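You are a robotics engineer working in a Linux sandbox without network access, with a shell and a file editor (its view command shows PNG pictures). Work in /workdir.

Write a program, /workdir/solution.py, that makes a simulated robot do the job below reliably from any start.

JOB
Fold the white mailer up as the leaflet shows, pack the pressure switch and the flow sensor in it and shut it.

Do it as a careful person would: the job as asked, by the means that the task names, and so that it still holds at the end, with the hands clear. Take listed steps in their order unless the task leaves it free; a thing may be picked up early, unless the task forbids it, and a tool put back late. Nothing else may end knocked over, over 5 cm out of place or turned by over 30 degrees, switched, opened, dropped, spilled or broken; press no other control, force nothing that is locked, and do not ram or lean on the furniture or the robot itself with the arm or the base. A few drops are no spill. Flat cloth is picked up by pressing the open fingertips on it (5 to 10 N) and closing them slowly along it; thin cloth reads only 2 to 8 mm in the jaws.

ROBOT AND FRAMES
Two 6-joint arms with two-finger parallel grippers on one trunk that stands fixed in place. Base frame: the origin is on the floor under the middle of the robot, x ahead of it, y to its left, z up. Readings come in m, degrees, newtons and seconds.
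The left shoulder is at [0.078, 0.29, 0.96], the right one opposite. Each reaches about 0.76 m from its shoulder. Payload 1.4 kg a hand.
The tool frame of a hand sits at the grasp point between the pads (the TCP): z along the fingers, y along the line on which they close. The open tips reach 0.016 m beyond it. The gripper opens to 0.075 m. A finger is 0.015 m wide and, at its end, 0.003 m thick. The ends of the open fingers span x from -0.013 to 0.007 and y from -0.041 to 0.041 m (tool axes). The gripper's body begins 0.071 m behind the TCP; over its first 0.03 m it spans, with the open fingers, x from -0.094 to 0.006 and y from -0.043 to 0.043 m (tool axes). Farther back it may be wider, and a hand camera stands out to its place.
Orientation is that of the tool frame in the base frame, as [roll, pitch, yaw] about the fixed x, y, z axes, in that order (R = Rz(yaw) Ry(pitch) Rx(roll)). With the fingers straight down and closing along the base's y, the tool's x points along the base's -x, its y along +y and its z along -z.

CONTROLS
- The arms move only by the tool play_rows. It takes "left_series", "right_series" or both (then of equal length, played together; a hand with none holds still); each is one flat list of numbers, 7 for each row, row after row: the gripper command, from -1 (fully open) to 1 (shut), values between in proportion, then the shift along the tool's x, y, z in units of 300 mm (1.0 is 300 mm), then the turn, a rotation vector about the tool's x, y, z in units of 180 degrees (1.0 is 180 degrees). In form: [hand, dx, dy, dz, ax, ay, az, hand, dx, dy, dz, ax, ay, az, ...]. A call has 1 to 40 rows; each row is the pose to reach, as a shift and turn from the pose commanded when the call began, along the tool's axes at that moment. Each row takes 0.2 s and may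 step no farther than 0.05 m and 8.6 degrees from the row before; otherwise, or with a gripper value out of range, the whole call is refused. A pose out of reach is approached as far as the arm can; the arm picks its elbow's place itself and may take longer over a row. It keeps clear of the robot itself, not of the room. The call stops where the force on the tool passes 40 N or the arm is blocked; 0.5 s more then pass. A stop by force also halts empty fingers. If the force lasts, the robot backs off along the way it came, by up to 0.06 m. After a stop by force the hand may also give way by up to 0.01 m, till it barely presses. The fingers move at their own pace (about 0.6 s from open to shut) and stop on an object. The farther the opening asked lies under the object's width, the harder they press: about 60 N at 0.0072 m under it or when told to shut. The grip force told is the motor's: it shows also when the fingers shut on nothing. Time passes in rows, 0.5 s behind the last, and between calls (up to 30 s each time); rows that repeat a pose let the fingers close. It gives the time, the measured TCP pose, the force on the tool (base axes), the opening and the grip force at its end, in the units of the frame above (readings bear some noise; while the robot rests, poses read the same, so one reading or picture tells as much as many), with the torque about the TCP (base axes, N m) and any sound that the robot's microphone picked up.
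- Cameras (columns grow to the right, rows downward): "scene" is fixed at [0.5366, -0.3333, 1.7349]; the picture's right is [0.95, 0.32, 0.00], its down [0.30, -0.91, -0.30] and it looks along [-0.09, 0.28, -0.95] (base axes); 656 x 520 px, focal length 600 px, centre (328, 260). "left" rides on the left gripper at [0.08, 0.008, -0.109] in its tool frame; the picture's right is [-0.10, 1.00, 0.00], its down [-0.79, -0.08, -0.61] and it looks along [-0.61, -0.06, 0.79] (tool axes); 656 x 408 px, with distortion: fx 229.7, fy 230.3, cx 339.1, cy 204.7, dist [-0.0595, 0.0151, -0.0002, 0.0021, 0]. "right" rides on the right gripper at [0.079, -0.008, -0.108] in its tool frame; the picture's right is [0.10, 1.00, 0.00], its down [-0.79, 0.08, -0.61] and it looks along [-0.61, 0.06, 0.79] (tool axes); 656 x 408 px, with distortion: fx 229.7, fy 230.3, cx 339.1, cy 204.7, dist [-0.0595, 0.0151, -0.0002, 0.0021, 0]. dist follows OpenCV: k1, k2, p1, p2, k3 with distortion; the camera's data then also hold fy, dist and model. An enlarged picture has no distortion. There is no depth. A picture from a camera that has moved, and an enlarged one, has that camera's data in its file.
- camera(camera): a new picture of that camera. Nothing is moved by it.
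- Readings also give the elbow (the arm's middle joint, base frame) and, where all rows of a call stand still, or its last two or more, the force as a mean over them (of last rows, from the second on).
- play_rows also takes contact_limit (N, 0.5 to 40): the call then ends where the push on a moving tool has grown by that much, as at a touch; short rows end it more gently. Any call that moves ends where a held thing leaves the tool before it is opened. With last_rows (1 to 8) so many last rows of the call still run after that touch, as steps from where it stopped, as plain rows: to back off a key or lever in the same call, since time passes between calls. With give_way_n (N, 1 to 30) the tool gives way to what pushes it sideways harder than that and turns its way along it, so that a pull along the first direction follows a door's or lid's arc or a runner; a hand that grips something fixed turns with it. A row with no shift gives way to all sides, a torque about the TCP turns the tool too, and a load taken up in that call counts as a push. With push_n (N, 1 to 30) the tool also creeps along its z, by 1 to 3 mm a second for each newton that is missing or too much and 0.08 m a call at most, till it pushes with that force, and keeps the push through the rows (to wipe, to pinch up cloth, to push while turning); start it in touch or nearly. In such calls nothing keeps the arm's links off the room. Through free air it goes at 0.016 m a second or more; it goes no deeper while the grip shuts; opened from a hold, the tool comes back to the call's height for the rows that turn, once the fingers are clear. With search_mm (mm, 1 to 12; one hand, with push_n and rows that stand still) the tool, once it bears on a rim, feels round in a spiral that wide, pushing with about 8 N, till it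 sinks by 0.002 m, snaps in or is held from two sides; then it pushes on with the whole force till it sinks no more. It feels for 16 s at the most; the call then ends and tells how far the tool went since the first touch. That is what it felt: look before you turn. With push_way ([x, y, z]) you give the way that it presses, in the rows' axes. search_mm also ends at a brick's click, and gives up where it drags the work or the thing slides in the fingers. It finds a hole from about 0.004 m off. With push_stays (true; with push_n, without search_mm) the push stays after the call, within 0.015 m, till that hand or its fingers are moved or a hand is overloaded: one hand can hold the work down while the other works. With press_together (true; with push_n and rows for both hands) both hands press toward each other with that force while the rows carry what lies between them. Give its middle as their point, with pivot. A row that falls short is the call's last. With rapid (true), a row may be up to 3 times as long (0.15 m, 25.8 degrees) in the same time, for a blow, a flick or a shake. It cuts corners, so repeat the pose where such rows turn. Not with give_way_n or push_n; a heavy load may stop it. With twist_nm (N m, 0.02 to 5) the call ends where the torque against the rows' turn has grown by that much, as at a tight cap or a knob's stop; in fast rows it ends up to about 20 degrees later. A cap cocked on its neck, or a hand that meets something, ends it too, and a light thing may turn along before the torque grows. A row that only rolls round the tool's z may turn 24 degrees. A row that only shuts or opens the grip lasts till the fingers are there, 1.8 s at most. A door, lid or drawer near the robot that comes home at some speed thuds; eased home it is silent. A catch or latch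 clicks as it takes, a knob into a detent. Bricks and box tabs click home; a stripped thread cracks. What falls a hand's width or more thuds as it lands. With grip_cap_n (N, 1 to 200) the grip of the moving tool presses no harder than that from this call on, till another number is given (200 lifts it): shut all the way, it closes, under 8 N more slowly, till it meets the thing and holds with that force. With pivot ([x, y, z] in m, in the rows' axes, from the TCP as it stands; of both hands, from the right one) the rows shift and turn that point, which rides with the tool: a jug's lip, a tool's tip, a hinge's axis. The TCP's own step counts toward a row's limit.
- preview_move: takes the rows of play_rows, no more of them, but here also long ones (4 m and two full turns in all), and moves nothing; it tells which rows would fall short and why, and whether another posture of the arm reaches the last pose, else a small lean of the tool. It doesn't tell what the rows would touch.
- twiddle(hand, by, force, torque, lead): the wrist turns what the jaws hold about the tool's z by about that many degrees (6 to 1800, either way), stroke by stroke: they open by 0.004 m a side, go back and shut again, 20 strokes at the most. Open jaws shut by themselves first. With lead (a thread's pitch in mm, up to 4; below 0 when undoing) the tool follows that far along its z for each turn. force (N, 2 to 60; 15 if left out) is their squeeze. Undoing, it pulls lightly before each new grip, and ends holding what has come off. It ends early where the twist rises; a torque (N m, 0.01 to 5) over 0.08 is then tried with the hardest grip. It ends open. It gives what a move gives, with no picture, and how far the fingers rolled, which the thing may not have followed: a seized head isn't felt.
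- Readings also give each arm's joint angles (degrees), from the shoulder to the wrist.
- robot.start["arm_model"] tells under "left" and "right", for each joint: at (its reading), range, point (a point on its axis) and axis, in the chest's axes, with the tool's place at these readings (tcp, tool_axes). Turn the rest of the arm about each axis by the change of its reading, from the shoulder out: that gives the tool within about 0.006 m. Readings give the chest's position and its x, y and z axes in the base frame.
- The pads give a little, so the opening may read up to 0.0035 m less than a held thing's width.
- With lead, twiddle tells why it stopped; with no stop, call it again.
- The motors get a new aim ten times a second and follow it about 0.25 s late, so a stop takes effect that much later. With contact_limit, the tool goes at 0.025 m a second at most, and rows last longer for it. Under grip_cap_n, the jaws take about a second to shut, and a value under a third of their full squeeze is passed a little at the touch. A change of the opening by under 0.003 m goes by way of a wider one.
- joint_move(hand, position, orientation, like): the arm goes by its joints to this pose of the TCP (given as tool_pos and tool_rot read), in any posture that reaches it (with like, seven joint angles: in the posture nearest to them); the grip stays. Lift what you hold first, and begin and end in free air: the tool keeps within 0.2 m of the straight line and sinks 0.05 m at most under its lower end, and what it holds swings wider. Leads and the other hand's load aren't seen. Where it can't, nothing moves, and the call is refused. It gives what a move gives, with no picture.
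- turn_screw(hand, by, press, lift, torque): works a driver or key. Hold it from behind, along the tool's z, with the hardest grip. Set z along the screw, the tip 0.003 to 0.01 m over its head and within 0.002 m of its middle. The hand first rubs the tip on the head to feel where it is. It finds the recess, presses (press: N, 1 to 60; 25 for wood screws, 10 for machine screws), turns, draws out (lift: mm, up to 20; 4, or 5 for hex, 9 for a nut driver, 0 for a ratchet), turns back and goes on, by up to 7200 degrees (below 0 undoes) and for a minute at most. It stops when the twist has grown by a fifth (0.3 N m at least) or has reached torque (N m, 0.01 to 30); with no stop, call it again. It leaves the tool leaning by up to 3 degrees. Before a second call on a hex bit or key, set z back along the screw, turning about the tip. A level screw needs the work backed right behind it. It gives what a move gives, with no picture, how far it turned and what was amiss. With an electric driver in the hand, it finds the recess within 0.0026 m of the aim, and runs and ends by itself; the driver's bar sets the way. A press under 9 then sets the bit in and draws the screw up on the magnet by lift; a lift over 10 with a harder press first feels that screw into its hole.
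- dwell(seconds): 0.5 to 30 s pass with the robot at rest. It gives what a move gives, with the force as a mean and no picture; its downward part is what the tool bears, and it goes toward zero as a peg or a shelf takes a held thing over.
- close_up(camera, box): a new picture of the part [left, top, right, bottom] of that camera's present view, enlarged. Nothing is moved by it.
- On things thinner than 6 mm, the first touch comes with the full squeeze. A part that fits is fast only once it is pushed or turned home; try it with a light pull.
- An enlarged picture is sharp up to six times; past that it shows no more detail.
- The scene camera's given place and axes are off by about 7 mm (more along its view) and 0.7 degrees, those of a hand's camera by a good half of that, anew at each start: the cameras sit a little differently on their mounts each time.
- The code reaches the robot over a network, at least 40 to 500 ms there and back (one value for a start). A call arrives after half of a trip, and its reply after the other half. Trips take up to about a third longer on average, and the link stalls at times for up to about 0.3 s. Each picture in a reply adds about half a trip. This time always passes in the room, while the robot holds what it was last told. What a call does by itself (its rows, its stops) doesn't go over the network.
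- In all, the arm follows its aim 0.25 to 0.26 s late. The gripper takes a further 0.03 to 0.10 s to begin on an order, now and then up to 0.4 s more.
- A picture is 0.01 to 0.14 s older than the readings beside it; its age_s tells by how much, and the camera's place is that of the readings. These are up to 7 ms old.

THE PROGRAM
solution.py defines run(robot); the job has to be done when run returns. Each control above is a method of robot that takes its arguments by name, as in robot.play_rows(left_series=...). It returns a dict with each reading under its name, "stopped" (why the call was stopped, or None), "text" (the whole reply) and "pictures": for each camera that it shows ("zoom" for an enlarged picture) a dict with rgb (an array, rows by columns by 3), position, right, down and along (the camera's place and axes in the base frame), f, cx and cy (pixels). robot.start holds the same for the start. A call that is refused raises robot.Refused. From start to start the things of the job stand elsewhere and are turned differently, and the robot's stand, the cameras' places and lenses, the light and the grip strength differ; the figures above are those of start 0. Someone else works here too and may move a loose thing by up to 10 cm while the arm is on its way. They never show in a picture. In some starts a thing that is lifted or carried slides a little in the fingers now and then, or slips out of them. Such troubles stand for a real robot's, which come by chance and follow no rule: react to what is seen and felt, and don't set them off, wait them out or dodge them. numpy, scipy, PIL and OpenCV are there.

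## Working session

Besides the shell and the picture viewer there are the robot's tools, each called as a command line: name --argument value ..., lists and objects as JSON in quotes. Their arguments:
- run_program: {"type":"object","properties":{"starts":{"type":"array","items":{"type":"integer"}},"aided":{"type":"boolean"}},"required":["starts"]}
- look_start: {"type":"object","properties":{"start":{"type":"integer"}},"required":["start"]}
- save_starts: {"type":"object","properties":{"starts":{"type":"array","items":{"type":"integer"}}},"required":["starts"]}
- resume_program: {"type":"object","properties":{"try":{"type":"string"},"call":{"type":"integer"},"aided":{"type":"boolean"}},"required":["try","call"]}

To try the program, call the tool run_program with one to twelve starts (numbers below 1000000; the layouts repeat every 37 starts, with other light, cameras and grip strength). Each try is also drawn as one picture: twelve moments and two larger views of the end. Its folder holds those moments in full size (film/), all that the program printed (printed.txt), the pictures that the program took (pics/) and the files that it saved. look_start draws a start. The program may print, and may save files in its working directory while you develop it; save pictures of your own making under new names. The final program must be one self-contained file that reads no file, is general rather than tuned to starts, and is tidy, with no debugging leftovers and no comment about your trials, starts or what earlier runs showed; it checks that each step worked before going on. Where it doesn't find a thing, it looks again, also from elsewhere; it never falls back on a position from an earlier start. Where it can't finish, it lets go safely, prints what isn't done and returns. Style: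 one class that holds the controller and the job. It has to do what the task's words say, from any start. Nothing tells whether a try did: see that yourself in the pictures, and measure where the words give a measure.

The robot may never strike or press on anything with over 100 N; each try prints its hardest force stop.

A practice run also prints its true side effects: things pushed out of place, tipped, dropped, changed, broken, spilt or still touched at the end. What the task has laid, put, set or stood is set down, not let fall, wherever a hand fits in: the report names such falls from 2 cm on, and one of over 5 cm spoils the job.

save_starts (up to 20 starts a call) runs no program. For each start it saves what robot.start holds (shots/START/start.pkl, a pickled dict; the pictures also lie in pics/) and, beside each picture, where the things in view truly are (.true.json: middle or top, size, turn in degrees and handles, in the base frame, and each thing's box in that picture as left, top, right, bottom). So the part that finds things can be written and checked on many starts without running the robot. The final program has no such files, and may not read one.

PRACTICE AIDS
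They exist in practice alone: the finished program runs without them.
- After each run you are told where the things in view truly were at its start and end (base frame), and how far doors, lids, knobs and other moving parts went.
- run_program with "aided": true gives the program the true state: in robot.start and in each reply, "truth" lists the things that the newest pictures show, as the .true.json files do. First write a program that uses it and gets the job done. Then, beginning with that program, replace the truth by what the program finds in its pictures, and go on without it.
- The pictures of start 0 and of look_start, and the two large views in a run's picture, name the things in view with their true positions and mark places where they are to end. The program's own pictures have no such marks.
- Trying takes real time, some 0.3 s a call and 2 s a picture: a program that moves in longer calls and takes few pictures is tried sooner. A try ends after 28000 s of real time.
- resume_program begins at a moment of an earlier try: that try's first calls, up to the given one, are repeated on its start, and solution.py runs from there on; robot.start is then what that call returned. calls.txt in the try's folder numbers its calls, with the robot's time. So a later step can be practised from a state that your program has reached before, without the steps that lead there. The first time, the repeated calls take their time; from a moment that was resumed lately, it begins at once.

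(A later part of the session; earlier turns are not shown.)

```bash
cd /workdir && cat src/b_vis.py src/c_find.py
```

```text
# ---------------------------------------------------------------- seeing the mailer

View = namedtuple("View", "rgb tone lens pose balls")
Edges = namedtuple("Edges", "panel flat run pixel across along polarity")
Sight = namedtuple("Sight", "shape views agreement count doubt information")


def camera_pose(picture):
    axes = np.column_stack([picture[key] for key in ("right", "down", "along")])
    return pose(1e3 * np.array(picture["position"]) - BENCH * Z, Rotation.from_matrix(axes).as_matrix())


def make_view(picture, camera, balls):
    """A picture with its camera's true pose and the balls (x, y, z, radius) of the arms that may hide things in it."""
    rgb = np.asarray(picture["rgb"], np.uint8)
    tone = np.log(cv2.GaussianBlur(cv2.cvtColor(rgb.astype(np.float32), cv2.COLOR_RGB2GRAY), (0, 0), 0.8) + 20)
    lens = (picture["f"], picture.get("fy", picture["f"]), picture["cx"] - 0.5, picture["cy"] - 0.5, *picture.get("dist", [0] * 5))
    return View(rgb, tone, lens, camera, balls)


def pixels(view, points):
    """Where points show in a view; what is behind the camera falls far outside the picture."""
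    fx, fy, cx, cy, k1, k2, p1, p2, k3 = view.lens
    local = carry(inv(view.pose), points)
    x, y = np.moveaxis(np.clip(local[..., :2] / np.maximum(local[..., 2:], 1), -3, 3), -1, 0)
    r = x * x + y * y
    gain = 1 + r * (k1 + r * (k2 + r * k3))
    seen = np.stack([fx * (x * gain + 2 * p1 * x * y + p2 * (r + 2 * x * x)) + cx,
                     fy * (y * gain + 2 * p2 * x * y + p1 * (r + 2 * y * y)) + cy], -1)
    return np.where(((local[..., 2] > 15) & (r < 5))[..., None], seen, -1e4)


def sample(image, at, outside=np.nan):
    return cv2.remap(image, at.astype(np.float32), None, cv2.INTER_LINEAR, borderValue=[outside] * 3)


def in_sight(view, points):
    """Which points lie in the picture and are not hidden by an arm."""
    at = pixels(view, points)
    rays, balls = points - view.pose[:3, 3], view.balls[:, :3] - view.pose[:3, 3]
    depth = unit(rays) @ balls.T
    hidden = ((balls ** 2).sum(1) - depth ** 2 < (1.15 * view.balls[:, 3]) ** 2) & (depth > 0) & (depth < norm(rays, axis=-1)[..., None])
    return (at > 4).all(-1) & (at < np.array(view.tone.shape[::-1]) - 5).all(-1) & ~hidden.any(-1)


def visible_edges(view, shape):
    """The mailer's edges as a view would show them. Polarity: 1 if it darkens across the edge, -1 if it brightens, else 0."""
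    frames, eye = panel_frames(shape), view.pose[:3, 3]
    middle, outward = on_panels(frames, RIM_PANEL, RIM), on_panels(frames, RIM_PANEL, RIM_OUTWARD, 0)
    face = frames[RIM_PANEL, :3, 2]
    along, ray = np.cross(face, outward), unit(eye - middle)
    face = face * np.sign((face * ray).sum(1, keepdims=True))
    aside = unit(np.cross(along, ray))
    aside *= np.sign((aside * outward).sum(1, keepdims=True))
    cut_width = -CARD * (face * aside).sum(1) * view.lens[0] / norm(eye - middle, axis=1)
    onward = on_panels(frames, RIM_BEYOND, RIM_OUTWARD, 0)
    bisector = unit(onward - outward)
    crease = np.where((onward * aside).sum(1, keepdims=True) < 0, aside, 1.2 * bisector * np.sign((bisector * ray).sum(1, keepdims=True)))
    is_cut = RIM_BEYOND < 0
    kinds = ((is_cut, face, 1 * ((cut_width > 0.7) | (middle[:, 2] < 12) & (face[:, 2] > 0.9))),
             (is_cut & (cut_width > 2.5) & (middle[:, 2] > 12), -face, -1 * is_cut),
             (~is_cut & ((onward * outward).sum(1) < 0.85), crease, 0 * is_cut))
    index = np.concatenate([np.flatnonzero(chosen) for chosen, _, _ in kinds])
    points = middle[index] + CARD / 2 * np.concatenate([offset[chosen] for chosen, offset, _ in kinds])
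    polarity = np.concatenate([signs[chosen] for chosen, _, signs in kinds])

    back = inv(frames)
    near, far = carry(back, points + 2 * ray[index]), carry(back, eye)[:, None]
    numbers, covered = np.arange(len(NAMES))[:, None], False
    for level in (0, CARD):
        share = (level - near[..., 2]) / (far[..., 2] - near[..., 2] + 1e-9)
        covered = covered | (share > 0) & (share < 1) & (panel_at(near + share[..., None] * (far - near)) == numbers)
    covered &= (numbers != RIM_PANEL[index]) & (numbers != RIM_BEYOND[index])
    keep = in_sight(view, points) & ~covered.any(0) & (np.abs((along * ray).sum(1))[index] < 0.95)
    index, points = index[keep], points[keep]
    at = pixels(view, points)
    step = pixels(view, points + along[index]) - at
    across = unit(step[:, ::-1] * (1, -1))
    across *= np.sign((across * (pixels(view, points + aside[index]) - at)).sum(1, keepdims=True))
    return Edges(RIM_PANEL[index], on_panels(back, RIM_PANEL[index], points), along[index], at, across, step, polarity[keep])


def edge_peaks(view, edges, offsets):
    """For each edge and each offset across it (evenly spaced, in pixels): how clearly the picture has such an edge there."""
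    if not len(edges.panel):
        return np.zeros((0, len(offsets)), np.float32)
    line = edges.pixel[:, None] + offsets[:, None] * edges.across[:, None]
    tone = np.mean([sample(view.tone, line + k * edges.along[:, None]) for k in (-2, -1, 0, 1, 2)], 0)
    fall = -np.nan_to_num(np.gradient(tone, offsets[1] - offsets[0], axis=1))
    fall = np.where(edges.polarity[:, None] == 0, np.abs(fall), fall * edges.polarity[:, None])
    before, after = np.roll(fall, 1, 1), np.roll(fall, -1, 1)
    strength = np.clip((fall - 0.005) / 0.015, 0, 1) * (0.7 + np.minimum(3 * fall, 0.3)) * (fall >= before) * (fall > after)
    shift = strength * np.clip(0.5 * (after - before) / np.maximum(2 * fall - before - after, 1e-9), -0.5, 0.5)
    return (strength - np.abs(shift) + np.roll(np.maximum(shift, 0), 1, 1) + np.roll(np.maximum(-shift, 0), -1, 1)).astype(np.float32)


def matches(views, shape, slack=2.0):
    """For every edge that the views would show of a shape: how well they bear it out (0 to 1), and its panel."""
    edges = [visible_edges(view, shape) for view in views]
    offsets = np.arange(-slack - 1, slack + 1.1, 0.5)
    found = np.concatenate([edge_peaks(view, e, offsets)[:, 2:-2].sum(1) for view, e in zip(views, edges)])
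    return np.minimum(found, 1), np.concatenate([e.panel for e in edges])


def best_change(peaks, offsets, slopes, so_far, tries, blurs, creases):
    """The unknowns (in units of their spread) that bring most edges onto peaks, sought from many tries."""
    rows, unknowns = np.arange(len(slopes)), slopes.shape[1]
    products = (slopes[:, :, None] * slopes[:, None, :]).reshape(-1, unknowns ** 2)
    step, shifted, scan = offsets[1] - offsets[0], slopes @ so_far, np.linspace(-2.5, 2.5, 21)

    def cells(at):
        return np.clip((at - offsets[0]) / step + 0.5, 0, len(offsets) - 1).astype(int)

    for blur in blurs:
        mass, moment = (gaussian_filter1d(p, blur / step, axis=1, mode="constant") * 2.5 * blur / step for p in (peaks, peaks * offsets))
        gain = 0.2 * np.log1p(np.minimum(mass, 1) / 0.25)
        for crease in creases:
            own = np.flatnonzero(np.abs(slopes[:, crease]) > 0.3)
            moves = scan * blur / blurs[0]
            at = (tries @ slopes[own].T - shifted[own])[:, None] + np.outer(moves, slopes[own, crease])
            tries[:, crease] += moves[(gain[own, cells(at)].sum(-1) - 0.5 * (tries[:, crease, None] + moves) ** 2).argmax(1)]
        for _ in range(4):
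            at = cells(tries @ slopes.T - shifted)
            near = mass[rows, at]
            weight = 0.2 / (near + 0.25) / blur ** 2
            information = ((weight * near) @ products).reshape(-1, unknowns, unknowns) + np.eye(unknowns)
            tries = np.linalg.solve(information, ((weight * (moment[rows, at] + near * shifted)) @ slopes)[..., None])[..., 0]
        merit = gain[rows, cells(tries @ slopes.T - shifted)].sum(1) - 0.5 * (tries ** 2).sum(1)
        order = np.argsort(-merit)[:len(tries) // 2 + 1]
        tries, information = np.vstack([tries[order], so_far]), information[order]
    return tries[0], information[0]


def fit(views, shape, spread):
    """Moves and bends a shape, within the spread given for each unknown, till its edges lie on those in the views.

    The first view's camera is taken as it is; the others may shift and turn a little.
    """
    keys, shape, views = list(spread), dict(shape), list(views)
    play = np.array([2, 2, 2, 0.4, 0.4, 0.4])
    so_far = np.zeros(len(keys) + 6 * (len(views) - 1))
    is_place = np.pad([key in PLACE for key in keys], (0, len(so_far) - len(keys)))
    chance = np.random.default_rng(0)

    def swayed(view, six):
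        centre = floor_frame(shape)
        return view._replace(pose=centre @ nudge(six * play) @ inv(centre) @ view.pose)

    for count, offsets, blurs in ((200, np.arange(-110., 111), (6, 3, 1.5)), (300, np.arange(-90., 91), (3, 2, 1.4, 1)),
                                  (0, np.arange(-6, 6.1, 0.5), (1.2, 0.7))):
        moved = [panel_frames({**shape, key: shape.get(key, 0) + 0.01 * spread[key]}) for key in keys]
        peaks, slopes = [], []
        for number, view in enumerate(views):
            edges = visible_edges(view, shape)
            points = on_panels(panel_frames(shape), edges.panel, edges.flat)
            shifted = [pixels(view, on_panels(frames, edges.panel, edges.flat)) for frames in moved]
            shifted += [pixels(swayed(view, 0.01 * six), points) if other == number else edges.pixel
                        for other in range(1, len(views)) for six in np.eye(6)]
            slopes.append(100 * ((np.array(shifted) - edges.pixel) * edges.across).sum(-1).T)
            peaks.append(edge_peaks(view, edges, offsets))
        tries = np.vstack([so_far, is_place * (0.7 * so_far + chance.normal(size=(count, len(so_far))) * chance.uniform(0.3, 1.3, (count, 1)))])
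        creases = [keys.index(name) for name in NAMES if name in keys and count]
        best, information = best_change(np.vstack(peaks), offsets, np.vstack(slopes), so_far, tries, blurs, creases)
        change, so_far = best - so_far, best
        shape.update({key: shape.get(key, 0) + spread[key] * c for key, c in zip(keys, change)})
        views[1:] = [swayed(view, six) for view, six in zip(views[1:], change[len(keys):].reshape(-1, 6))]
    scale = np.array(list(spread.values()))
    covariance = inv(information)[:len(keys), :len(keys)] * np.outer(scale, scale)
    found = matches(views, shape)[0]
    return Sight(shape, views, found.sum() / (len(found) + 10), found.sum(), dict(zip(keys, np.sqrt(np.diag(covariance)))), inv(covariance))


def play_of(shape):
    """How far each crease may stand off the angle that a shape has for it."""
    play = {name: 5 for name in NAMES if abs(shape.get(name, 0)) > 8}
    if "back" in play:
        play["lid"] = 4
    for side in HANDS:
        if shape.get(("inner", side), 0) > 70:
            play.update({"front": 3, "back": 3, ("outer", side): 1.5, ("top", side): 3, ("inner", side): 3})
            play = {name: degrees for name, degrees in play.items() if name not in (("front ear", side), ("back ear", side))}
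    return play


# ---------------------------------------------------------------- finding things

Block = namedtuple("Block", "frame size misfit")
DIRECTIONS = 16


def sweep(view, outline, places, yaws, slack, bonus=None):
    """Tries an outline at every place and yaw; gives the best (merit, x, y, yaw) for each yaw, the best first.

    outline(yaw) gives points on its edges, and points a little way along them with the bright side to the left.
    """
    slope = np.dstack(np.gradient(view.tone)[::-1])
    strength = np.clip((norm(slope, axis=2) - 0.008) / 0.015, 0, 1)
    heading = atan(slope[..., 1], slope[..., 0]) + 90
    reach = int(slack * view.lens[0] / norm(view.pose[:3, 3] - places.mean(0)) + 0.5)
    disc = cv2.getStructuringElement(cv2.MORPH_ELLIPSE, (2 * reach + 1,) * 2)
    maps = np.array([cv2.blur(cv2.dilate(strength * (np.abs(wrap(heading - k * 360 / DIRECTIONS)) < 22), disc), (reach | 1,) * 2)
                     for k in range(DIRECTIONS)])
    maps = np.pad(maps - maps.mean(0) - 0.15, ((0, 0), (1, 1), (1, 1)))
    best = []
    for yaw in yaws:
        at, onward = (pixels(view, points + places[:, None]) for points in outline(yaw))
        way = np.round(atan(*np.moveaxis((onward - at)[..., ::-1], -1, 0)) * DIRECTIONS / 360).astype(int) % DIRECTIONS
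        column, row = np.moveaxis(np.clip(at + 1.5, 0, np.array(maps.shape[:0:-1]) - 1).astype(int), -1, 0)
        merit = maps[way, row, column].sum(1) + (bonus(places, yaw) if bonus else 0)
        best.append((merit.max(), *places[merit.argmax(), :2], yaw))
    return sorted(best, reverse=True)


def grid(centre, reach, step):
    steps = np.arange(-reach, reach + 1, step)
    return np.array([(centre[0] + x, centre[1] + y, 0) for x in steps for y in steps if np.hypot(x, y) <= reach])


def find_mailer(view, shape, spread, reach):
    """Seeks the mailer, turned any way, within reach of where the shape has it."""
    centre = floor_frame(shape)[:3, 3]

    def outline(yaw):
        turned = {**shape, "yaw": yaw}
        edges, frames = visible_edges(view._replace(balls=view.balls[:0], lens=(30, 30, *view.lens[2:])), turned), panel_frames(turned)
        chosen = np.flatnonzero(edges.polarity >= 0)[::len(edges.panel) // 100 + 1]
        points = on_panels(frames, edges.panel, edges.flat)[chosen] - centre
        bright_left = np.sign(edges.across[:, 1] * edges.along[:, 0] - edges.across[:, 0] * edges.along[:, 1])
        return points, points + (edges.run * bright_left[:, None])[chosen]

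    guesses = sweep(view, outline, grid(centre, reach, 12), range(-180, 180, 6), 8)[:6]
    return max((fit([view], {**shape, "x": x, "y": y, "yaw": yaw}, {**spread, "x": 8, "y": 8, "yaw": 4}) for _, x, y, yaw in guesses),
               key=lambda sight: sight.count * sight.agreement)


def fit_blank(shot):
    """The place of the flat blank whose edges are marked in a shot."""
    seen, flat = (points[:, 0] + 1j * points[:, 1] for points in (ground(shot.view, shot.pixel, CARD), shot.flat))
    yaw = np.angle(np.vdot(flat - flat.mean(), seen - seen.mean()))
    middle = seen.mean() - flat.mean() * np.exp(1j * yaw)
    return {"x": middle.real, "y": middle.imag, "yaw": wrap(np.degrees(yaw) + 45) - 45}


SHEET_CORNERS = np.array([(-210, 0, 2), (210, 0, 2), (210, 150, 262), (-210, 150, 262)], float)


def find_leaflet(view, mailer):
    """The block that the leaflet on its stand takes up, if the view shows it."""
    sides = list(zip(SHEET_CORNERS, np.roll(SHEET_CORNERS, -1, 0), (30, 16, 10, 16)))
    points = np.vstack([np.linspace(a, b, count + 2)[1:-1] for a, b, count in sides])
    onward = points + np.vstack([np.tile(unit(b - a), (count, 1)) for a, b, count in sides])
    paper = cv2.morphologyEx(view.tone, cv2.MORPH_CLOSE, np.ones((7, 7)))
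    bright = paper > np.percentile(paper, 93) - 0.3
    printed = cv2.dilate(np.float32(bright & (paper > view.tone + 0.14)), np.ones((int(view.lens[0] / 25),) * 2)) * bright - 0.6
    sheet = np.linspace(*np.linspace(SHEET_CORNERS[:2], SHEET_CORNERS[:1:-1], 7)[1:-1].swapaxes(0, 1), 10)[1:-1].reshape(-1, 3)

    def outline(yaw):
        return carry(turn(Z, yaw), points), carry(turn(Z, yaw), onward)

    def print_inside(places, yaw):
        return sample(printed, pixels(view, carry(turn(Z, yaw), sheet) + places[:, None]), 0).sum(1)

    places = grid(mailer, 520, 16)
    places = places[(places[:, 0] > mailer[0] - 50) & (norm(places[:, :2] - mailer, axis=1) > 130)]
    merit, *place = max(sweep(view, outline, grid((x, y), 30, 5), yaw + np.arange(-6, 7, 1.5), 4, print_inside)[0]
                        for _, x, y, yaw in sweep(view, outline, places, range(-180, 1, 5), 12, print_inside)[:6])
    return Block(lying(*place) @ turn(X, 60) @ pose((0, 151, -100)), (420, 302, 100), 0) if merit > 0.35 * len(points) else None


SWITCH, SENSOR, TRAY, LEAFLET = "pressure switch", "flow sensor", "tray", "leaflet"
ITEMS = (SWITCH, SENSOR)
BLOCKS = {SWITCH: (56, 32, 21), SENSOR: (48, 28, 20), TRAY: (190, 125, 10)}
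CORNERS = np.array(list(itertools.product((-0.5, 0.5), (-0.5, 0.5), (0, 1))))
COMPASS = np.column_stack([cos(np.arange(0, 360, 10)), sin(np.arange(0, 360, 10))])


def patches(view, thing):
    """Outlines of the patches that have a thing's colour."""
    rgb = cv2.GaussianBlur(view.rgb.astype(np.float32), (0, 0), 0.8) + 8
    red, green, blue = np.moveaxis(rgb, -1, 0)
    if thing == SWITCH:
        mask = (red > 1.3 * green) & (red > 1.7 * blue) & (green > 1.05 * blue)
    elif thing == TRAY:
        mask = (blue > 1.65 * red) & (blue > 1.25 * green)
    else:
        mask = (rgb.max(-1) < 0.42 * np.percentile(blue, 75)) & (blue < 1.75 * red)
    mask = np.uint8(mask)
    if thing == SENSOR:
        for outline in patches(view, SWITCH):
            cv2.fillConvexPoly(mask, outline, 0)
        mask = cv2.morphologyEx(mask, cv2.MORPH_OPEN, np.ones((3, 3)))
    mask = cv2.morphologyEx(mask, cv2.MORPH_CLOSE, np.ones((5, 5)))
    outlines = [cv2.convexHull(c)[:, 0] for c in cv2.findContours(mask, cv2.RETR_LIST, cv2.CHAIN_APPROX_SIMPLE)[0]]
    return [outline for outline in outlines if cv2.contourArea(outline) > 60]


def ground(view, at, height):
    """The points at that height which show at these pixels."""
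    fx, fy, cx, cy, *distortion = view.lens
    rays = cv2.undistortPoints(np.float64(at)[:, None], np.array([[fx, 0, cx], [0, fy, cy], [0, 0, 1.]]), np.float64(distortion))[:, 0]
    rays = np.column_stack([rays, np.ones(len(rays))]) @ view.pose[:3, :3].T
    return view.pose[:3, 3] + rays * (height - view.pose[2, 3]) / np.minimum(rays[:, 2:], -1e-3)


def find_block(view, thing, near, reach, foot=3.0):
    """The block of a thing's size, lying on its back or side at that height, that fits a patch of its colour best."""
    length, width, height = BLOCKS[thing]
    found = []
    for outline in patches(view, thing):
        spots = ground(view, outline, foot + height / 2)
        middle, extent = (spots.min(0) + spots.max(0)) / 2, np.ptp(spots, axis=0).max()
        if norm(middle[:2] - near[:2]) > reach or not 0.6 * length < extent < 2.5 * length:
            continue
        support = (outline @ COMPASS.T).max(0) + 0.5
        scale = norm(middle - view.pose[:3, 3]) / view.lens[0]
        for size in [(length, width, height)] + [(length, height, width)] * (thing != TRAY):
            def gaps(place):
                return scale * ((pixels(view, carry(lying(*place), CORNERS * size + foot * Z)) @ COMPASS.T).max(0) - support)

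            best = min((least_squares(gaps, (*middle[:2], yaw), loss="soft_l1", max_nfev=15) for yaw in range(0, 180, 45)), key=lambda r: r.cost)
            found.append(Block(pose(foot * Z) @ lying(*best.x), size, np.abs(best.fun).mean() + 0.4 * (size[1] != width)))
    return min((block for block in found if block.misfit < 1.5 + length / 40), key=lambda block: block.misfit, default=None)
```

```bash
cd /workdir && cat src/d_acts.py src/e_plan.py
```

```text
# ---------------------------------------------------------------- what the hands do, in the mailer's frame
# An act is a list of beats. A beat is one hand's move, or a tuple of moves that both hands make together,
# or a dict of the angles that creases have come to, or the share of its way that the mailer is taken by the moves that follow.

Move = namedtuple("Move", "side hand opening force moment", defaults=(0, 0 * Z, 0 * Z))


def moves_of(beat):
    return [beat] if isinstance(beat, Move) else list(beat)


def placed(frame, move):
    return Move(move.side, frame @ move.hand, move.opening, frame[:3, :3] @ move.force, frame[:3, :3] @ move.moment)


def led(move, motion=np.eye(4), press=0):
    """A hold carried along with a motion, pressing down with so many newtons."""
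    return Move(move.side, motion @ move.hand, move.opening, -press * Z)


def backed(move, distance, opening):
    return Move(move.side, move.hand @ pose(-distance * Z), opening)


def braced(hold, pusher, press):
    """A hold that sets itself against most of the other hand's level push."""
    force = -0.7 * pusher.force * (1, 1, 0)
    return hold._replace(force=force - press * Z, moment=np.cross((pusher.hand - hold.hand)[:3, 3], force))


def taking(hold, distance, opening):
    return [backed(hold, distance, opening), backed(hold, 0, opening), backed(hold, 0, 0)]


def leaving(hold, distance, opening):
    return taking(hold, distance, opening)[::-1]


def in_panel(name, shape, spot, along, camera_side, ahead=0):
    """A hand that lies in a panel's plane, so that its jaws close on the card."""
    return folded(name, shape) @ aim((*spot, CARD / 2 + ahead), (*along, 0), (*camera_side, 0))


def off_panel(name, shape, spot, behind):
    """A point behind a panel, on the side that ends up outside."""
    return carry(folded(name, shape), (*spot, CARD / 2 - behind))


def refold(name, shape, **angles):
    """The motion of a panel when some creases change to these angles."""
    return folded(name, {**shape, **angles}) @ inv(folded(name, shape))


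def viewpoint(side, target, heading, lean, distance, roll=0):
    """A shut hand whose camera looks at a point, past the fingers."""
    ray = leaning(heading, lean)
    eye = aim(target - distance * ray, ray, leaning(heading, lean - 90)) @ turn(Z, roll) @ turn(Y, 17)
    return Move(side, eye @ pose((-80, 0, 125)))


def prying(tilt, opening, press, height=CARD, shut=False):
    """The left hand stands with one finger on the floor; the other one is at the front wall's edge."""
    inner = pose((-35, -44 + 0.4 * (opening - 63), height)) @ turn(X, -tilt) @ aim(0 * Z, -Z, -X)
    return Move(LEFT, inner @ pose(-(opening / 2 + 2) * Y), 0 if shut else opening, -press * Z)


PRY_DOWN = [prying(-3, 72, 0, 50), prying(-3, 72, 0, 8), prying(-3, 72, 13), prying(-3, 63, 13), prying(-3, 63, 18)]
PRY_UP = [prying(-3, 63, 22, shut=True)] + [prying(tilt, 63, 22, shut=True) for tilt in (1, 5, 10, 15, 19)]
PRY_OFF = [prying(19, 75, 8), prying(19, 75, 0), prying(19, 75, 0, 60)]


def front_pusher(angle, radius=44, behind=5, force=0, lean=55):
    tip = off_panel("front", {"front": angle}, (30, -51.5 - radius), behind)
    return Move(RIGHT, aim(tip, leaning(105, lean), -X), 0, force * np.array([0, sin(angle), cos(angle)]))


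UNDER_FRONT = [front_pusher(30, 95), front_pusher(0, 75, -4), front_pusher(0, 44, -4), front_pusher(22, 42)]


def overfolding(pusher, angle):
    """Pushes the front wall from that angle as far over as it goes, so that it springs back to upright."""
    return ([pusher(a, force=3 * (a > 80)) for a in np.arange(165, angle, -15)[::-1]]
            + [pusher(a) for a in (140, 120, 100, 80)] + [pusher(75, 80, 15)])


def upright_pusher(angle, radius=44, behind=5, force=0):
    move = front_pusher(angle, radius, behind, force)
    return move._replace(hand=aim(move.hand[:3, 3], leaning(135, 35), X - Y))


def pinning(spot, heading):
    """The left hand comes down and presses on the card."""
    def finger(height, press=0):
        return Move(LEFT, aim((*spot, CARD) - height * leaning(heading, 22), leaning(heading, 30), -Z), 0, -press * Z)

    return [finger(70), finger(25), finger(4), finger(0, 18)]


def floor_raised(angle):
    return turn(X, -angle, PANELS["back"].hinge)


def floor_lifter(angle):
    move = front_pusher(14, np.interp(angle, (5, 40), (42, 28)), 4)
    return move._replace(hand=pose(carry(floor_raised(angle), move.hand[:3, 3]), move.hand[:3, :3]))


PIN_BACK, PIN_FLOOR = pinning((5, 94), -30), pinning((10, 20), 0)
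RAISE_FLOOR = [floor_lifter(angle) for angle in (5, 15, 25, 40, 55, 70, 82, 92, 92, 75, 60, 45, 30, 18, 8)]
LAY_FLOOR = [led(PIN_FLOOR[-1], pose(carry(floor_raised(angle), (0, 20, 7)) - (0, 20, CARD))) for angle in (90, 65, 45, 30, 15, 0)] + PIN_FLOOR[-1:]


def front_hold(shape):
    return Move(RIGHT, in_panel("front", shape, (45, -81.5), (0, 1), (-1, 0)))


def lid_hold(side, shape):
    return Move(side, in_panel("lid", shape, (side * 56, 160), (-side * cos(35), -sin(35)), (0, -1)))


def ear_hold(back):
    return Move(LEFT, in_panel(("back ear", LEFT), {"back": back}, (-95, 82), (cos(50), -sin(50)), (0, -1)))


def raising_back(angle):
    """Folds the back wall far over by its left ear, taking the mailer along to where the arm can do so."""
    act = []
    for share in np.linspace(0, 1, 7)[1:]:
        back = angle + share * (100 - angle)
        act += [share, {"back": back}, led(ear_hold(back), press=2)]
    return act + [led(ear_hold(back), press=3) for back in (115, 130, 144, 144, 125, 105, 86)] + [{"back": 80}]


def carrying(hold):
    return [beat for share in np.linspace(0, 1, 7)[1:] for beat in (share, {}, led(hold))]


def folding_ears(side, shape):
    """A finger pushes first the back ear and then the front ear far round."""
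    def finger(end, angle, radius=None, behind=6, up=0):
        name = ("back ear" if end > 0 else "front ear", side)
        if end > 0:
            tilt, swing, height, usual = np.interp(angle, (0, 60), (24, 10)), -angle / 10, 24, 27 + angle / 10
        else:
            tilt, swing, height, usual = np.interp(angle, (0, 140), (25, -10)), 0, 18, 35 + max(0, angle - 60) / 14
        tip = off_panel(name, {**shape, name: angle}, (side * (80 + (radius or usual)), end * (51.5 + height)), behind) + up * Z
        return Move(side, pose(tip) @ turn(X, tilt) @ turn(Z, side * swing) @ aim(0 * Z, leaning(90 + 90 * side, 48), side * X))

    def swing_in(end):
        return [finger(end, a) for a in (0, 20, 40, 60, 80, 100, 120, 135, 150, 150)] + [finger(end, a, 40, 9) for a in (120, 90, 60)]

    above = finger(-1, 60, 60, 8, 45)
    return ([finger(1, 0, 75, 20, 30), finger(1, 0, 65, 20), finger(1, 0, 30, 20)] + swing_in(1)
            + [above, finger(-1, 0, 50, 14, 45), finger(-1, 0, 35, 14)] + swing_in(-1) + [above])


def flattening_ear(side):
    """The jaws press the front ear flat against the front wall, which makes it stand square."""
    def jaws(u, v, height, opening):
        return Move(side, aim((side * u, v - opening / 2, height), leaning(90 + 90 * side, 48), side * X), opening)

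    return [jaws(*numbers) for numbers in ((125, -18, 60, 50), (115, -18, 24, 50), (70, -18, 24, 50), (55, -22, 24, 46), (47, -32, 24, 32),
                                           (46, -40, 24, 18), (46, -50, 24, 0), (46, -50, 24, 0), (46, -40, 24, 16), (50, -25, 24, 32),
                                           (75, -14, 24, 45), (125, -14, 60, 50))]


def wall_jaws(side, u, height, lean, opening=0, force=(0, 0)):
    """The inner finger's tip at a place in the side wall's section; the hand leans outward."""
    middle = (side * (u + opening / 2 * cos(lean)), -3, height - opening / 2 * sin(lean))
    return Move(side, pose(middle) @ turn(Y, side * lean) @ aim(0 * Z, leaning(90, 30), -Y), opening, np.array([side * force[0], 0, force[1]]))


def under_side(side, hold):
    """The holding hand rolls the mailer so that the other one gets under the side panel."""
    rolled = led(hold, turn(Y, -9 * side, (-83 * side, 0, 0)))
    return [wall_jaws(side, 215, 60, 55), led(hold), (rolled, wall_jaws(side, 215, 30, 55)), wall_jaws(side, 212, 12, 55),
            wall_jaws(side, 178, 12, 55), wall_jaws(side, 178, 30, 55), led(hold), led(hold, press=12)]


def raising_side(side):
    radius = {angle: np.interp(angle, (20, 60), (97, 90)) for angle in (25, 35, 45, 55, 65, 75, 82, 88)}
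    return [wall_jaws(side, 83.3 + r * cos(a), 1.5 + r * sin(a), 55, 0, (-sin(a), cos(a))) for a, r in radius.items()]


def rolling(side):
    """One finger rolls the inner wall over the ears while the other one stays outside the outer wall."""
    act = []
    for angle in range(15, 151, 15):
        u, height = 80 - 33 * sin(angle) + 4.85 * cos(angle), 56.6 + 33 * cos(angle) + 4.85 * sin(angle)
        lean = np.interp(angle, (0, 45, 90, 135, 170), (55, 50, 30, 10, 0))
        opening = max(0, (np.interp(angle, (0, 30, 120, 170), (85, 89, 88, 85.5)) - u) / cos(lean))
        act.append(wall_jaws(side, u, height, lean, opening, (-2.5 * max(cos(angle), 0), -2.5 * sin(angle))))
    return act


def locking(side):
    """The jaws squeeze the double wall and rock it till its tab clicks into the floor."""
    return ([wall_jaws(side, 66, 31, -2, 20), wall_jaws(side, 71, 31, -2, 10), wall_jaws(side, 71, 31, -2, 10)]
            + [wall_jaws(side, 80, 30, lean, 0, (0, -2)) for lean in (3, 3, 7, 7, 0, -4, -4, -8, -8, -10, 0)])


def off_side(side):
    return [wall_jaws(side, 65, 30, 0, 30)] * 2 + [led(wall_jaws(side, 65, 90, 0, 30), pose(-30 * Y))]


def pressing_top(side):
    def finger(height, press=0):
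        return Move(side, aim((side * 78, -15, height), leaning(90 + 17 * side, 8), side * X), 0, -press * Z)

    return [finger(90), finger(62), finger(58, 18), finger(58, 18), finger(60), finger(90)]


def wing_jaws(side, shape, u, ahead, opening=0, v=None):
    """The pushing finger's tip at u, so far ahead of the lid; the other finger is behind it."""
    spot = (side * u, v or 143 + (u - 52) * 0.3)
    return Move(side, in_panel("lid", shape, spot, (-side * cos(32), -sin(32)), (0, -1), ahead - opening / 2), opening)


def folding_wing(side, shape):
    """A finger sweeps the wing round, and the jaws end up pressing it flat on the lid."""
    sweep_round = [wing_jaws(side, shape, 72 + 30 * cos(a) + 2 * sin(a), 30 * sin(a) - 4 * cos(a) + 6 * (0 < a < 95),
                             min(0.9 * a, 30 * sin(a) + 32), np.interp(a, (90, 160), (157, 145)))
                   ._replace(force=2 * np.array([-side * sin(a), -cos(a), 0]) * (0 < a < 130)) for a in range(0, 161, 20)]
    return ([wing_jaws(side, shape, 150, -20), wing_jaws(side, shape, 101, -15)] + sweep_round
            + [wing_jaws(side, shape, 50, 7, 24)] + [wing_jaws(side, shape, 52, 1.5)] * 3)


def off_wing(side, shape):
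    return [wing_jaws(side, shape, *numbers) for numbers in ((52, 1.5), (55, 9, 18), (62, 14, 26), (80, 14, 26, 160), (125, 10, 26, 185))]


def astride(front_finger, lean, opening, force):
    """The right hand with one finger ahead of the other, the front one at a point."""
    hand = pose(front_finger) @ turn(X, lean) @ aim(opening / 2 * Y, leaning(180, 20), X)
    return Move(RIGHT, hand, opening, np.array(force, float))


def tuck_jaws(shape, lean, gap, force=(0, 0, 0), behind=0):
    """One finger on the outside of the tuck, the other one that gap behind the lid."""
    front = off_panel("tuck", shape, (5, 242), CARD / 2 + behind)
    normal = folded("lid", shape)[:3, 2]
    span = (off_panel("lid", shape, (0, 150), CARD / 2) - front) @ normal / (turn(X, lean)[:3, 1] @ normal)
    return astride(front, lean, min(72, max(0, span) + gap), force)


def folding_tuck(hold, shape):
    def jaws(a):
        force = np.interp(a, (0, 25, 75, 120), (1, 7, 7, 2)) * np.array([0, -cos(0.85 * a + 42), -sin(0.85 * a + 42)])
        return tuck_jaws({**shape, "tuck": a}, 20, np.interp(a, (0, 80), (20, 0)), force)

    start = tuck_jaws({**shape, "tuck": 0}, 20, 20, behind=8)
    return [backed(start, 40, start.opening), start] + [(jaws(a), braced(hold, jaws(a), 3)) for a in range(0, 106, 15)]


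def lowering_lid(hold, shape):
    """Both hands swing the lid down till the tuck's edge is inside the front wall."""
    jaws = {lid: tuck_jaws({**shape, "lid": lid, "tuck": 113}, 20 + 0.6 * (lid - 43), 3, (0, 3, -2)) for lid in (43, 50, 57, 63, 68)}
    return [(move, braced(led(hold, refold("lid", shape, lid=lid)), move, 2)) for lid, move in jaws.items()]


def shutting(hold, shape):
    """The right hand's back finger takes the lid over from the left hand and presses it home."""
    def finger(lid, press, lean=5, opening=55):
        tip = off_panel("lid", {**shape, "lid": lid}, (5, 174.6), CARD / 2)
        return astride(tip - opening * turn(X, lean)[:3, 1], lean, opening, -press * Z)

    def drawn(distance, rise):
        return led(backed(hold, distance, 18), pose(-rise * folded("lid", shape)[:3, 2]))

    return [(finger(69, 4, 30, 44), led(hold)), finger(69, 4, 15, 50), finger(69, 4), drawn(0, 5), drawn(10, 6), drawn(50, 10), drawn(70, 20),
            finger(78, 5), finger(85, 6), finger(90, 8), finger(92, 14), finger(92, 14), finger(88, 0), finger(50, 0)]


# ---------------------------------------------------------------- where there is room to work

TRUNK = Block(pose((0, 0, 785 - BENCH)), (320, 760, 71), 0)
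STATIONS = np.array(list(itertools.product(range(280, 580, 10), range(-260, 240, 12), range(-150, 20, 4))), float)


def block_room(block, points):
    """Distance of points from a block; below 0 inside."""
    into = inv(block.frame @ pose(block.size[2] / 2 * Z))
    beyond = np.abs(into[:3, :3] @ points.reshape(-1, 3).T + into[:3, 3:]) - np.array(block.size)[:, None] / 2
    return (norm(np.maximum(beyond, 0), axis=0) + np.minimum(beyond.max(0), 0)).reshape(points.shape[:-1])


def arms_room(balls, others):
    squares = (balls ** 2).sum(-1)[..., None] + (others ** 2).sum(-1)[..., None, :] - 2 * balls @ np.swapaxes(others, -1, -2)
    return (np.sqrt(np.abs(squares)) - BALL_RADII - BALL_RADII[:, None]).min((-1, -2))


def frames_at(places):
    return pose(places * (1, 1, 0)) @ turn(Z, places[:, 2])


def line(start, end, step):
    return np.linspace(start, end, int(np.abs((end - start) / step).max()) + 2)


def route(start, goal, room, wanted, step, detours):
    """The corners of a way from start to goal that keeps the wanted room (less near its ends), by up to two detours; and what it lacks."""
    ends = room(np.array([start, goal]))

    def lack(a, b):
        points = line(a, b, step)
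        near_ends = [have - 2 + np.abs((points - end) / step).max(1) for end, have in zip((start, goal), ends)]
        return max(0, (np.minimum(wanted, np.minimum(*near_ends)) - room(points)).max())

    best = (lack(start, goal), [start, goal])
    tried = []
    for via in sorted(detours, key=lambda via: norm((via - start) / step) + norm((via - goal) / step)):
        if not best[0] or len(tried) > 60:
            break
        if room(via[None])[0] >= min(wanted, *ends):
            tried.append((via, lack(start, via), lack(via, goal)))
            best = min(best, (max(tried[-1][1:]), [start, via, goal]), key=lambda way: way[0])
    firsts, seconds = (sorted(tried, key=lambda entry: entry[leg])[:10] for leg in (1, 2))
    for (a, first, _), (b, _, last) in itertools.product(firsts, seconds):
        if max(first, last) < best[0]:
            best = min(best, (max(first, last, lack(a, b)), [start, a, b, goal]), key=lambda way: way[0])
    return best[::-1]
```

```bash
cd /workdir && cat src/f_class.py src/g_job.py
```

```text
# ---------------------------------------------------------------- the controller and the job

Shot = namedtuple("Shot", "camera joints mount view flat pixel")


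class Snag(Exception):
    """A step did not go as it should."""


def require(condition, trouble):
    if not condition:
        raise Snag(trouble)


def true_camera(camera, joints, mount, faults):
    if camera == SCENE:
        return mount @ nudge(faults)
    return true_hand(camera, joints, faults) @ mount @ nudge(faults[6:12])


class MailerPacker:
    """Drives both arms and does the job."""

    def __init__(self, robot):
        self.robot, self.reading = robot, robot.start
        self.faults = {camera: np.zeros(len(spread)) for camera, spread in FAULT_SPREAD.items()}
        self.orders, self.moves = {}, {}
        for side in HANDS:
            self.rest_as_read(side, JAWS)
        self.shape, self.things, self.bench = {"x": 380, "y": 0, "yaw": 0}, {}, None
        self.clicks = 0
        self.chance = np.random.default_rng(0)

    # ------------------------------------------------------------ moving

    @property
    def place(self):
        return np.array([self.shape[key] for key in PLACE[:3]], float)

    @property
    def frame(self):
        return lying(*self.place)

    def read_hand(self, side):
        rotation = Rotation.from_euler("xyz", self.reading[HANDS[side] + "_tool_rot"], degrees=True).as_matrix()
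        return pose(1e3 * np.array(self.reading[HANDS[side] + "_tool_pos"]) - BENCH * Z, rotation) @ pose(TIP * Z)

    def hand(self, side):
        return true_hand(side, solve(side, self.read_hand(side)), self.faults[side])

    def opening(self, side):
        return 1e3 * self.reading[HANDS[side] + "_opening"]

    def balls(self, side):
        return hull(side, solve(side, self.hand(side)), self.opening(side))

    def hold(self, side):
        """A hand's last move, in the mailer's frame."""
        return placed(inv(self.frame), self.moves[side])

    def rest_as_read(self, side, opening):
        self.orders[side], self.moves[side] = self.read_hand(side), Move(side, self.hand(side), opening)

    def play(self, rows, grip):
        """Plays rows of {side: (pose as the motors read it, opening)}."""
        for _ in range(len(rows) // 40 + 4):
            batch, series = rows[:40], {}
            for side in rows[0]:
                steps = inv(self.orders[side] @ pose(-TIP * Z)) @ np.array([row[side][0] for row in batch]) @ pose(-TIP * Z)
                jaws = np.clip([1 - 2 * row[side][1] / JAWS for row in batch], -1, 1)
                numbers = np.column_stack([jaws, steps[:, :3, 3] / 300, Rotation.from_matrix(steps[:, :3, :3]).as_rotvec() / np.pi])
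                series[HANDS[side] + "_series"] = numbers.ravel().tolist()
            try:
                self.reading = self.robot.play_rows(**series, grip_cap_n=grip)
            except self.robot.Refused as refusal:
                raise Snag(f"a move was refused ({refusal})") from refusal
            self.clicks += "click" in str(self.reading.get("heard"))
            stopped = self.reading["stopped"]
            if stopped:
                done = max(int((re.findall(r"row (\d+)", stopped) or [1])[0]) - 1, 0)
                self.orders = {side: self.read_hand(side) for side in HANDS}
                require("left the tool" in stopped, stopped)
                rows = self.in_short_rows(rows[min(done, len(rows) - 1):])
                continue
            self.orders.update({side: order for side, (order, _) in batch[-1].items()})
            short = np.array(re.findall(r"short by ([\d.]+) m and ([\d.]+) deg", self.reading["text"]), float).reshape(-1, 2)
            require((short < (0.012, 8)).all(), "an arm could not follow")
            rows = rows[40:]
            if not rows:
                return
        raise Snag("a move was stopped again and again")

    def in_short_rows(self, rows):
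        short, last = [], dict(self.orders)
        for row in rows:
            ends = {side: (last[side] @ pose(-TIP * Z), order @ pose(-TIP * Z)) for side, (order, _) in row.items()}
            count = int(max(max(np.divide(apart(*pair), (47, 8.4))) for pair in ends.values())) + 1
            parts = {side: between(*pair, np.arange(1, count + 1) / count) @ pose(TIP * Z) for side, pair in ends.items()}
            short += [{side: (parts[side][k], row[side][1]) for side in row} for k in range(count)]
            last.update({side: order for side, (order, _) in row.items()})
        return short

    def go(self, beats, pace=14, grip=200):
        """Makes moves given in the world frame, by at most pace mm a row."""
        moves, rows = dict(self.moves), []
        sides = {move.side for beat in beats for move in moves_of(beat)}
        for beat in beats:
            before, moves = moves, {**moves, **{move.side: move for move in moves_of(beat)}}
            pairs = [(before[side], moves[side]) for side in sides]
            count = int(max(max(*np.divide(apart(a.hand, b.hand), (pace, 8.2)), norm(a.force - b.force) / 4.1) for a, b in pairs)) + 1
            shares, orders = np.arange(1, count + 1) / count, {}
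            for a, b in pairs:
                joints = true_joints(a.side, between(a.hand, b.hand, shares), self.faults[a.side])
                require((joints > JOINT_RANGE[:, 0] - (3, 3, -12, 3, 3, 3)).all() and (joints < JOINT_RANGE[:, 1] + 3).all(), "a place is out of reach")
                pushes = np.outer(1 - shares, np.r_[a.force, a.moment]) + np.outer(shares, np.r_[b.force, b.moment])
                orders[a.side] = chain(a.side, joints + strain(a.side, joints, pushes))[0]
            rows += [{side: (orders[side][k], moves[side].opening) for side in sides} for k in range(count)]
        try:
            self.play(self.in_short_rows(rows), grip)
        except Snag:
            self.moves = {side: Move(side, self.hand(side), self.opening(side) * (self.opening(side) > 10)) for side in HANDS}
            raise
        self.moves = moves

    def perform(self, act, goal=None, **manner):
        """Does an act on the mailer, which may take it to another place, and notes what becomes of it."""
        start, shape, beats = self.place, dict(self.shape), []
        for beat in act:
            if isinstance(beat, dict):
                shape.update(beat)
            elif isinstance(beat, float):
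                shape.update(zip(PLACE, start + beat * (goal - start)))
            else:
                beats.append([placed(lying(*(shape[key] for key in PLACE[:3])), move) for move in moves_of(beat)])
        self.go(beats, **manner)
        self.shape = shape

    def travel(self, move):
        """Takes a hand through free air to a move given in the world frame, round all that is in the way."""
        side, faults = move.side, self.faults[move.side]
        start, goal = (true_joints(side, m.hand, faults) for m in (self.moves[side], move))
        card, other = cKDTree(card_points(self.shape)), self.balls(-side)

        def room(joints):
            balls = hull(side, solve(side, true_hand(side, joints, faults)), move.opening)
            near = np.minimum(card.query(balls, distance_upper_bound=70)[0], balls[..., 2]) - BALL_RADII
            return np.min([near.min(1), self.things_room(balls, BALL_RADII), arms_room(balls, other), 22 + 4 * joint_room(joints).min(1)], 0)

        spread = self.chance.normal(size=(300, 6)) * self.chance.uniform(0.2, 1.5, (300, 1)) * (18, 14, 18, 22, 22, 10)
        detours = start + self.chance.random((300, 1)) * (goal - start) + spread - (0, 8, 0, 0, 0, 0)
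        corners, lack = route(start, goal, room, 22, np.array([1.5, 1.5, 2, 3, 4, 8]), detours)
        require(lack < 16, f"the {HANDS[side]} arm has no free way")
        hands = true_hand(side, np.vstack([line(a, b, 0.25) for a, b in zip(corners, corners[1:])]), faults)
        effort = np.cumsum(np.max(np.divide(apart(hands[:-1], hands[1:]), [[38], [7.3]]), 0))
        rows = np.searchsorted(effort, np.linspace(0, effort[-1], int(effort[-1]) + 2)[1:-1])
        self.go([Move(side, hand, move.opening) for hand in hands[rows]] + [move], pace=45)

    def begin(self, act, **manner):
        """Travels to an act's first move and does the rest of it."""
        self.travel(placed(self.frame, act[0]))
        if act[1:]:
            self.perform(act[1:], **manner)

    def park(self, side):
        self.travel(Move(side, true_hand(side, PARKED, self.faults[side])))

    # ------------------------------------------------------------ finding room

    def bench_room(self, points):
        """How far points lie inside the part of the bench that things were seen to lie on."""
        return -(points[..., :2] @ self.bench[:, :2].T + self.bench[:, 2]).max(-1)

    def things_room(self, points, radii=0):
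        return np.min([(block_room(block, points) - radii).min(-1) for block in [TRUNK, *self.things.values()]], 0)

    def mailer_room(self, frames, shape):
        points = on_panels(panel_frames({**shape, "x": 0, "y": 0, "yaw": 0}), RIM_PANEL, RIM)
        points = points[np.unique(np.round(points / 20), axis=0, return_index=True)[1]]
        return np.minimum(self.things_room(carry(frames, points)), self.bench_room(carry(frames, PANELS["floor"].outline)).min(-1) + 25)

    def leeway(self, act, goals):
        """For each goal of the mailer: an act's least leeway in joint ranges and clearances (1 is enough), and how cramped it is in all."""
        least, cramp, alive = np.full(len(goals), 9.0), np.zeros(len(goals)), np.arange(len(goals))

        def note(leeway):
            least[alive] = np.minimum(least[alive], leeway)
            cramp[alive] += np.exp(-2 * np.maximum(leeway, -30))

        def scenes():
            frames, done = frames_at(goals), {}
            for beat in act:
                if isinstance(beat, float):
                    frames, done = frames_at(self.place + beat * (goals - self.place)), {}
                elif isinstance(beat, dict):
                    yield frames, beat
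                elif any(m.side not in done or max(np.divide(apart(m.hand, done[m.side].hand), (15, 6))) > 1 for m in moves_of(beat)):
                    done.update({move.side: move for move in moves_of(beat)})
                    yield frames, moves_of(beat)

        for frames, beat in scenes():
            for move in [] if isinstance(beat, dict) else beat:
                note(joint_room(solve(move.side, frames[alive] @ move.hand) - self.faults[move.side][:6]).min(1) / 6)
                alive = alive[least[alive] >= min(-1.5, least[alive].max() - 1)]
        shape, arms = self.shape, {}
        for frames, beat in scenes():
            if isinstance(beat, dict):
                shape = {**shape, **beat}
                note(self.mailer_room(frames[alive], shape) / 12)
                alive = alive[least[alive] >= min(-1.5, least[alive].max() - 1)]
        alive = alive[np.argsort(cramp[alive])[:2000]]
        alive = alive[::len(alive) // 700 + 1]
        for frames, beat in scenes():
            for move in [] if isinstance(beat, dict) else beat:
                arms[move.side] = hull(move.side, solve(move.side, frames[alive] @ move.hand), move.opening)
                note((self.things_room(arms[move.side], BALL_RADII) - 4) / 10)
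            if len(arms) == 2 and not isinstance(beat, dict):
                note((arms_room(arms[LEFT], arms[RIGHT]) - 4) / 10)
        return goals[alive], least[alive], cramp[alive]

    def fits_here(self, act):
        return self.leeway(act, self.place[None])[1][0]

    def station(self, act):
        """The best place for the mailer in an act, and the act's leeway there."""
        goals, least, cramp = self.leeway(act, STATIONS)
        best = np.argmin(cramp + norm((goals - self.place) * (1, 1, 2), axis=1) / 1500)
        return goals[best], least[best]

    # ------------------------------------------------------------ looking

    def shot(self, camera, around=None):
        """A picture from a camera; given points, the scene camera's is enlarged around them."""
        if around is None:
            self.reading = self.robot.camera(camera=CAMERAS[camera])
            picture = self.reading["pictures"][CAMERAS[camera]]
        else:
            whole = self.robot.start["pictures"]["scene"]
            at = pixels(make_view(whole, camera_pose(whole) @ nudge(self.faults[SCENE]), None), around)
            size = np.array(whole["rgb"].shape[1::-1])
            half = size / 2 * np.clip(1.1 * (np.ptp(at, axis=0) / size).max() + 0.05, 0.2, 0.9)
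            middle = np.clip((at.min(0) + at.max(0)) / 2, half, size - half)
            self.reading = self.robot.close_up(camera="scene", box=np.r_[middle - half, middle + half].astype(int).tolist())
            picture = self.reading["pictures"]["zoom"]
        joints, mount = None, camera_pose(picture)
        if camera != SCENE:
            joints, mount = solve(camera, self.read_hand(camera)), inv(self.read_hand(camera)) @ mount
        eye = true_camera(camera, joints, mount, self.faults[camera])
        balls = np.vstack([np.column_stack([self.balls(side), BALL_RADII]) for side in HANDS])
        return Shot(camera, joints, mount, make_view(picture, eye, balls[norm(balls[:, :3] - eye[:3, 3], axis=1) > 50]), None, None)

    def look(self, *sides, doubt=5, **unsure):
        """Looks where the mailer is and how its creases stand, with these hands' cameras and the scene's.

        Creases named in unsure (kind: range of angles) are sought over that range.
        """
        views = [self.shot(side).view for side in sides] + [self.shot(SCENE, card_points(self.shape)).view]
        return self.make_out(views, doubt, unsure)

    def make_out(self, views, doubt, unsure):
        def spread(shape, doubt):
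            return {"x": doubt, "y": doubt, "yaw": doubt / 2, "z": 1, **play_of(shape)}

        def gauged(sight):
            shape = dict(sight.shape)
            for name, angles in unsure.items():
                shape[name] = max(angles, key=lambda angle: (matches(sight.views, {**shape, name: angle}, 3)[0] - 0.5).sum())
            return fit(sight.views, shape, spread(shape, 3))

        sight = gauged(fit(views, self.shape, spread(self.shape, doubt)))
        for view in views[:-1] + [None] if sight.agreement < 0.68 else []:
            found = find_mailer(view or self.shot(SCENE).view, self.shape, play_of(self.shape), 150).shape
            sight = max(sight, gauged(fit(views, found, spread(found, 4))), key=lambda s: s.count * s.agreement)
        require(sight.agreement > 0.55, "the mailer could not be made out")
        before = self.place
        self.shape = {**sight.shape, "z": 0, "yaw": before[2] + wrap(sight.shape["yaw"] - before[2])}
        return norm((self.place - before) * (1, 1, 1.5))

    def calibration_views(self, side):
        """Views of the blank from postures as unlike each other as may be."""
        moves = []
        for heading, lean, distance, roll, x, y in self.chance.uniform((-45, 0, 270, -65, -25, 15), (45, 60, 360, 65, 25, 65), (600, 6)):
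            target = carry(self.frame, (x, y, 0))
            heading += atan(target[1] + side * SHOULDER_Y, target[0] - SHOULDER_X)
            moves.append(viewpoint(side, target, heading, lean, distance, roll))
        joints = solve(side, np.array([move.hand for move in moves]))
        balls = hull(side, joints)
        room = np.minimum(self.things_room(balls, BALL_RADII), arms_room(balls, self.balls(-side)))
        good = np.flatnonzero((joint_room(joints).min(1) > 4) & (room > 45))
        require(len(good) > 8, "there is no room to look at the blank")
        chosen = [good[norm(joints[good] - joints[good].mean(0), axis=1).argmin()]]
        while len(chosen) < 8:
            chosen.append(good[norm((joints[good, None] - joints[chosen]) * (1, 1, 1, 1, 1, 0.6), axis=2).min(1).argmax()])
        return [moves[k] for k in chosen[:1] + sorted(chosen[1:], key=lambda k: joints[k, 5])]

    def calibrate(self, shots):
        """Finds the faults of arms and cameras, and the blank's place, that make all shots of the flat blank agree."""
        spread = np.concatenate(list(FAULT_SPREAD.values()))

        def unpack(numbers):
            return dict(zip(FAULT_SPREAD, np.split(numbers[3:] * spread, (15, 30))))

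        def misses(numbers):
            faults, blank = unpack(numbers), lying(*numbers[:3])
            eyes = [true_camera(s.camera, s.joints, s.mount, faults[s.camera]) for s in shots]
            return [pixels(s.view._replace(pose=eye), carry(blank, s.flat)) - s.pixel for s, eye in zip(shots, eyes)]

        first = np.r_[self.place, np.concatenate(list(self.faults.values())) / spread]
        best = least_squares(lambda numbers: np.r_[0.7 * np.vstack(misses(numbers)).ravel(), numbers[3:]], first, loss="soft_l1", f_scale=2).x
        self.faults, self.shape = unpack(best), dict(zip(PLACE, best[:3]))
        return np.array([miss.std() + norm(miss.mean(0)) for miss in misses(best)])

    def blank_in(self, shot, reach):
        """A shot with the blank's edges marked in it, as a list of one; or an empty list."""
        lean = 0.7 if shot.camera == SCENE else 3.5
        sight = find_mailer(shot.view, self.shape, {"z": 12, "tip": lean, "roll": lean}, reach)
        sight = fit([shot.view], sight.shape, {"x": 4, "y": 4, "yaw": 2, "z": 6, "tip": lean / 2, "roll": lean / 2})
        edges = visible_edges(shot.view, sight.shape)
        seen = np.flatnonzero(matches([shot.view], sight.shape)[0] > 0.5)[::12]
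        return [shot._replace(flat=edges.flat[seen], pixel=edges.pixel[seen])] if sight.agreement > 0.7 and sight.count > 120 else []

    def survey(self):
        """Finds the blank and what stands around it, and measures the arms and cameras against the blank."""
        for side in HANDS:
            self.park(side)
        shots = self.blank_in(self.shot(SCENE), 360)
        for side in [] if shots else HANDS:
            self.travel(viewpoint(side, np.array([400., 0, 0]), 40 * side, 30, 480))
            shots += self.blank_in(self.shot(side), 360)
            self.park(side)
        require(shots, "the mailer was not found")
        self.shape = fit_blank(shots[0])
        self.find_surroundings()
        shots = self.blank_in(self.shot(SCENE, card_points(self.shape)), 60) or shots
        for side in HANDS:
            for move in self.calibration_views(side):
                self.travel(move)
                shots += self.blank_in(self.shot(side), 100)
                misses = self.calibrate(shots)
            self.park(side)
            require(sum(shot.camera == side for shot in shots) >= 5, f"the {HANDS[side]} camera did not make the blank out")
        self.dev = misses
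        require(self.look() < 4 and np.median(misses) < 2, "the pictures of the blank do not agree")
        self.find_surroundings()

    def find_surroundings(self):
        self.things.pop(TRAY, None)
        found = {}
        for camera in (SCENE, RIGHT, LEFT):
            if camera != SCENE:
                self.travel(viewpoint(camera, np.array([560., 60, 0]), 30 * camera, 45, 560))
            view = self.shot(camera).view
            found = {LEAFLET: found.get(LEAFLET) or find_leaflet(view, self.place[:2]),
                     TRAY: found.get(TRAY) or find_block(view, TRAY, self.place, 700, 0)}
            self.things.update({name: block for name, block in found.items() if block})
            if camera != SCENE:
                self.park(camera)
            if all(found.values()):
                break
        require(all(found.values()), "the tray or the leaflet was not found")
        tray, leaflet = (carry(found[name].frame, CORNERS * found[name].size) for name in (TRAY, LEAFLET))
        self.bench = ConvexHull(np.vstack([card_points(self.shape), tray, leaflet])[:, :2]).equations
        view = self.shot(SCENE, tray).view
        self.things.update({item: block for item in ITEMS for block in [find_block(view, item, tray.mean(0), 150)] if block})

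    # ------------------------------------------------------------ the job

    def steps(self):
        return [("find the mailer", self.survey)]

    def let_go(self):
        pass

    def do_job(self):
        steps = self.steps()
        for number, (words, step) in enumerate(steps):
            for _ in range(4):
                try:
                    step()
                    break
                except Snag as snag:
                    print(f"Trying to {words}: {snag}.")
                    self.let_go()
            else:
                print("Not done: " + "; ".join(words for words, _ in steps[number:]) + ".")
                return
        print("The mailer is folded, packed and shut.")


def run(robot):
    MailerPacker(robot).do_job()
```

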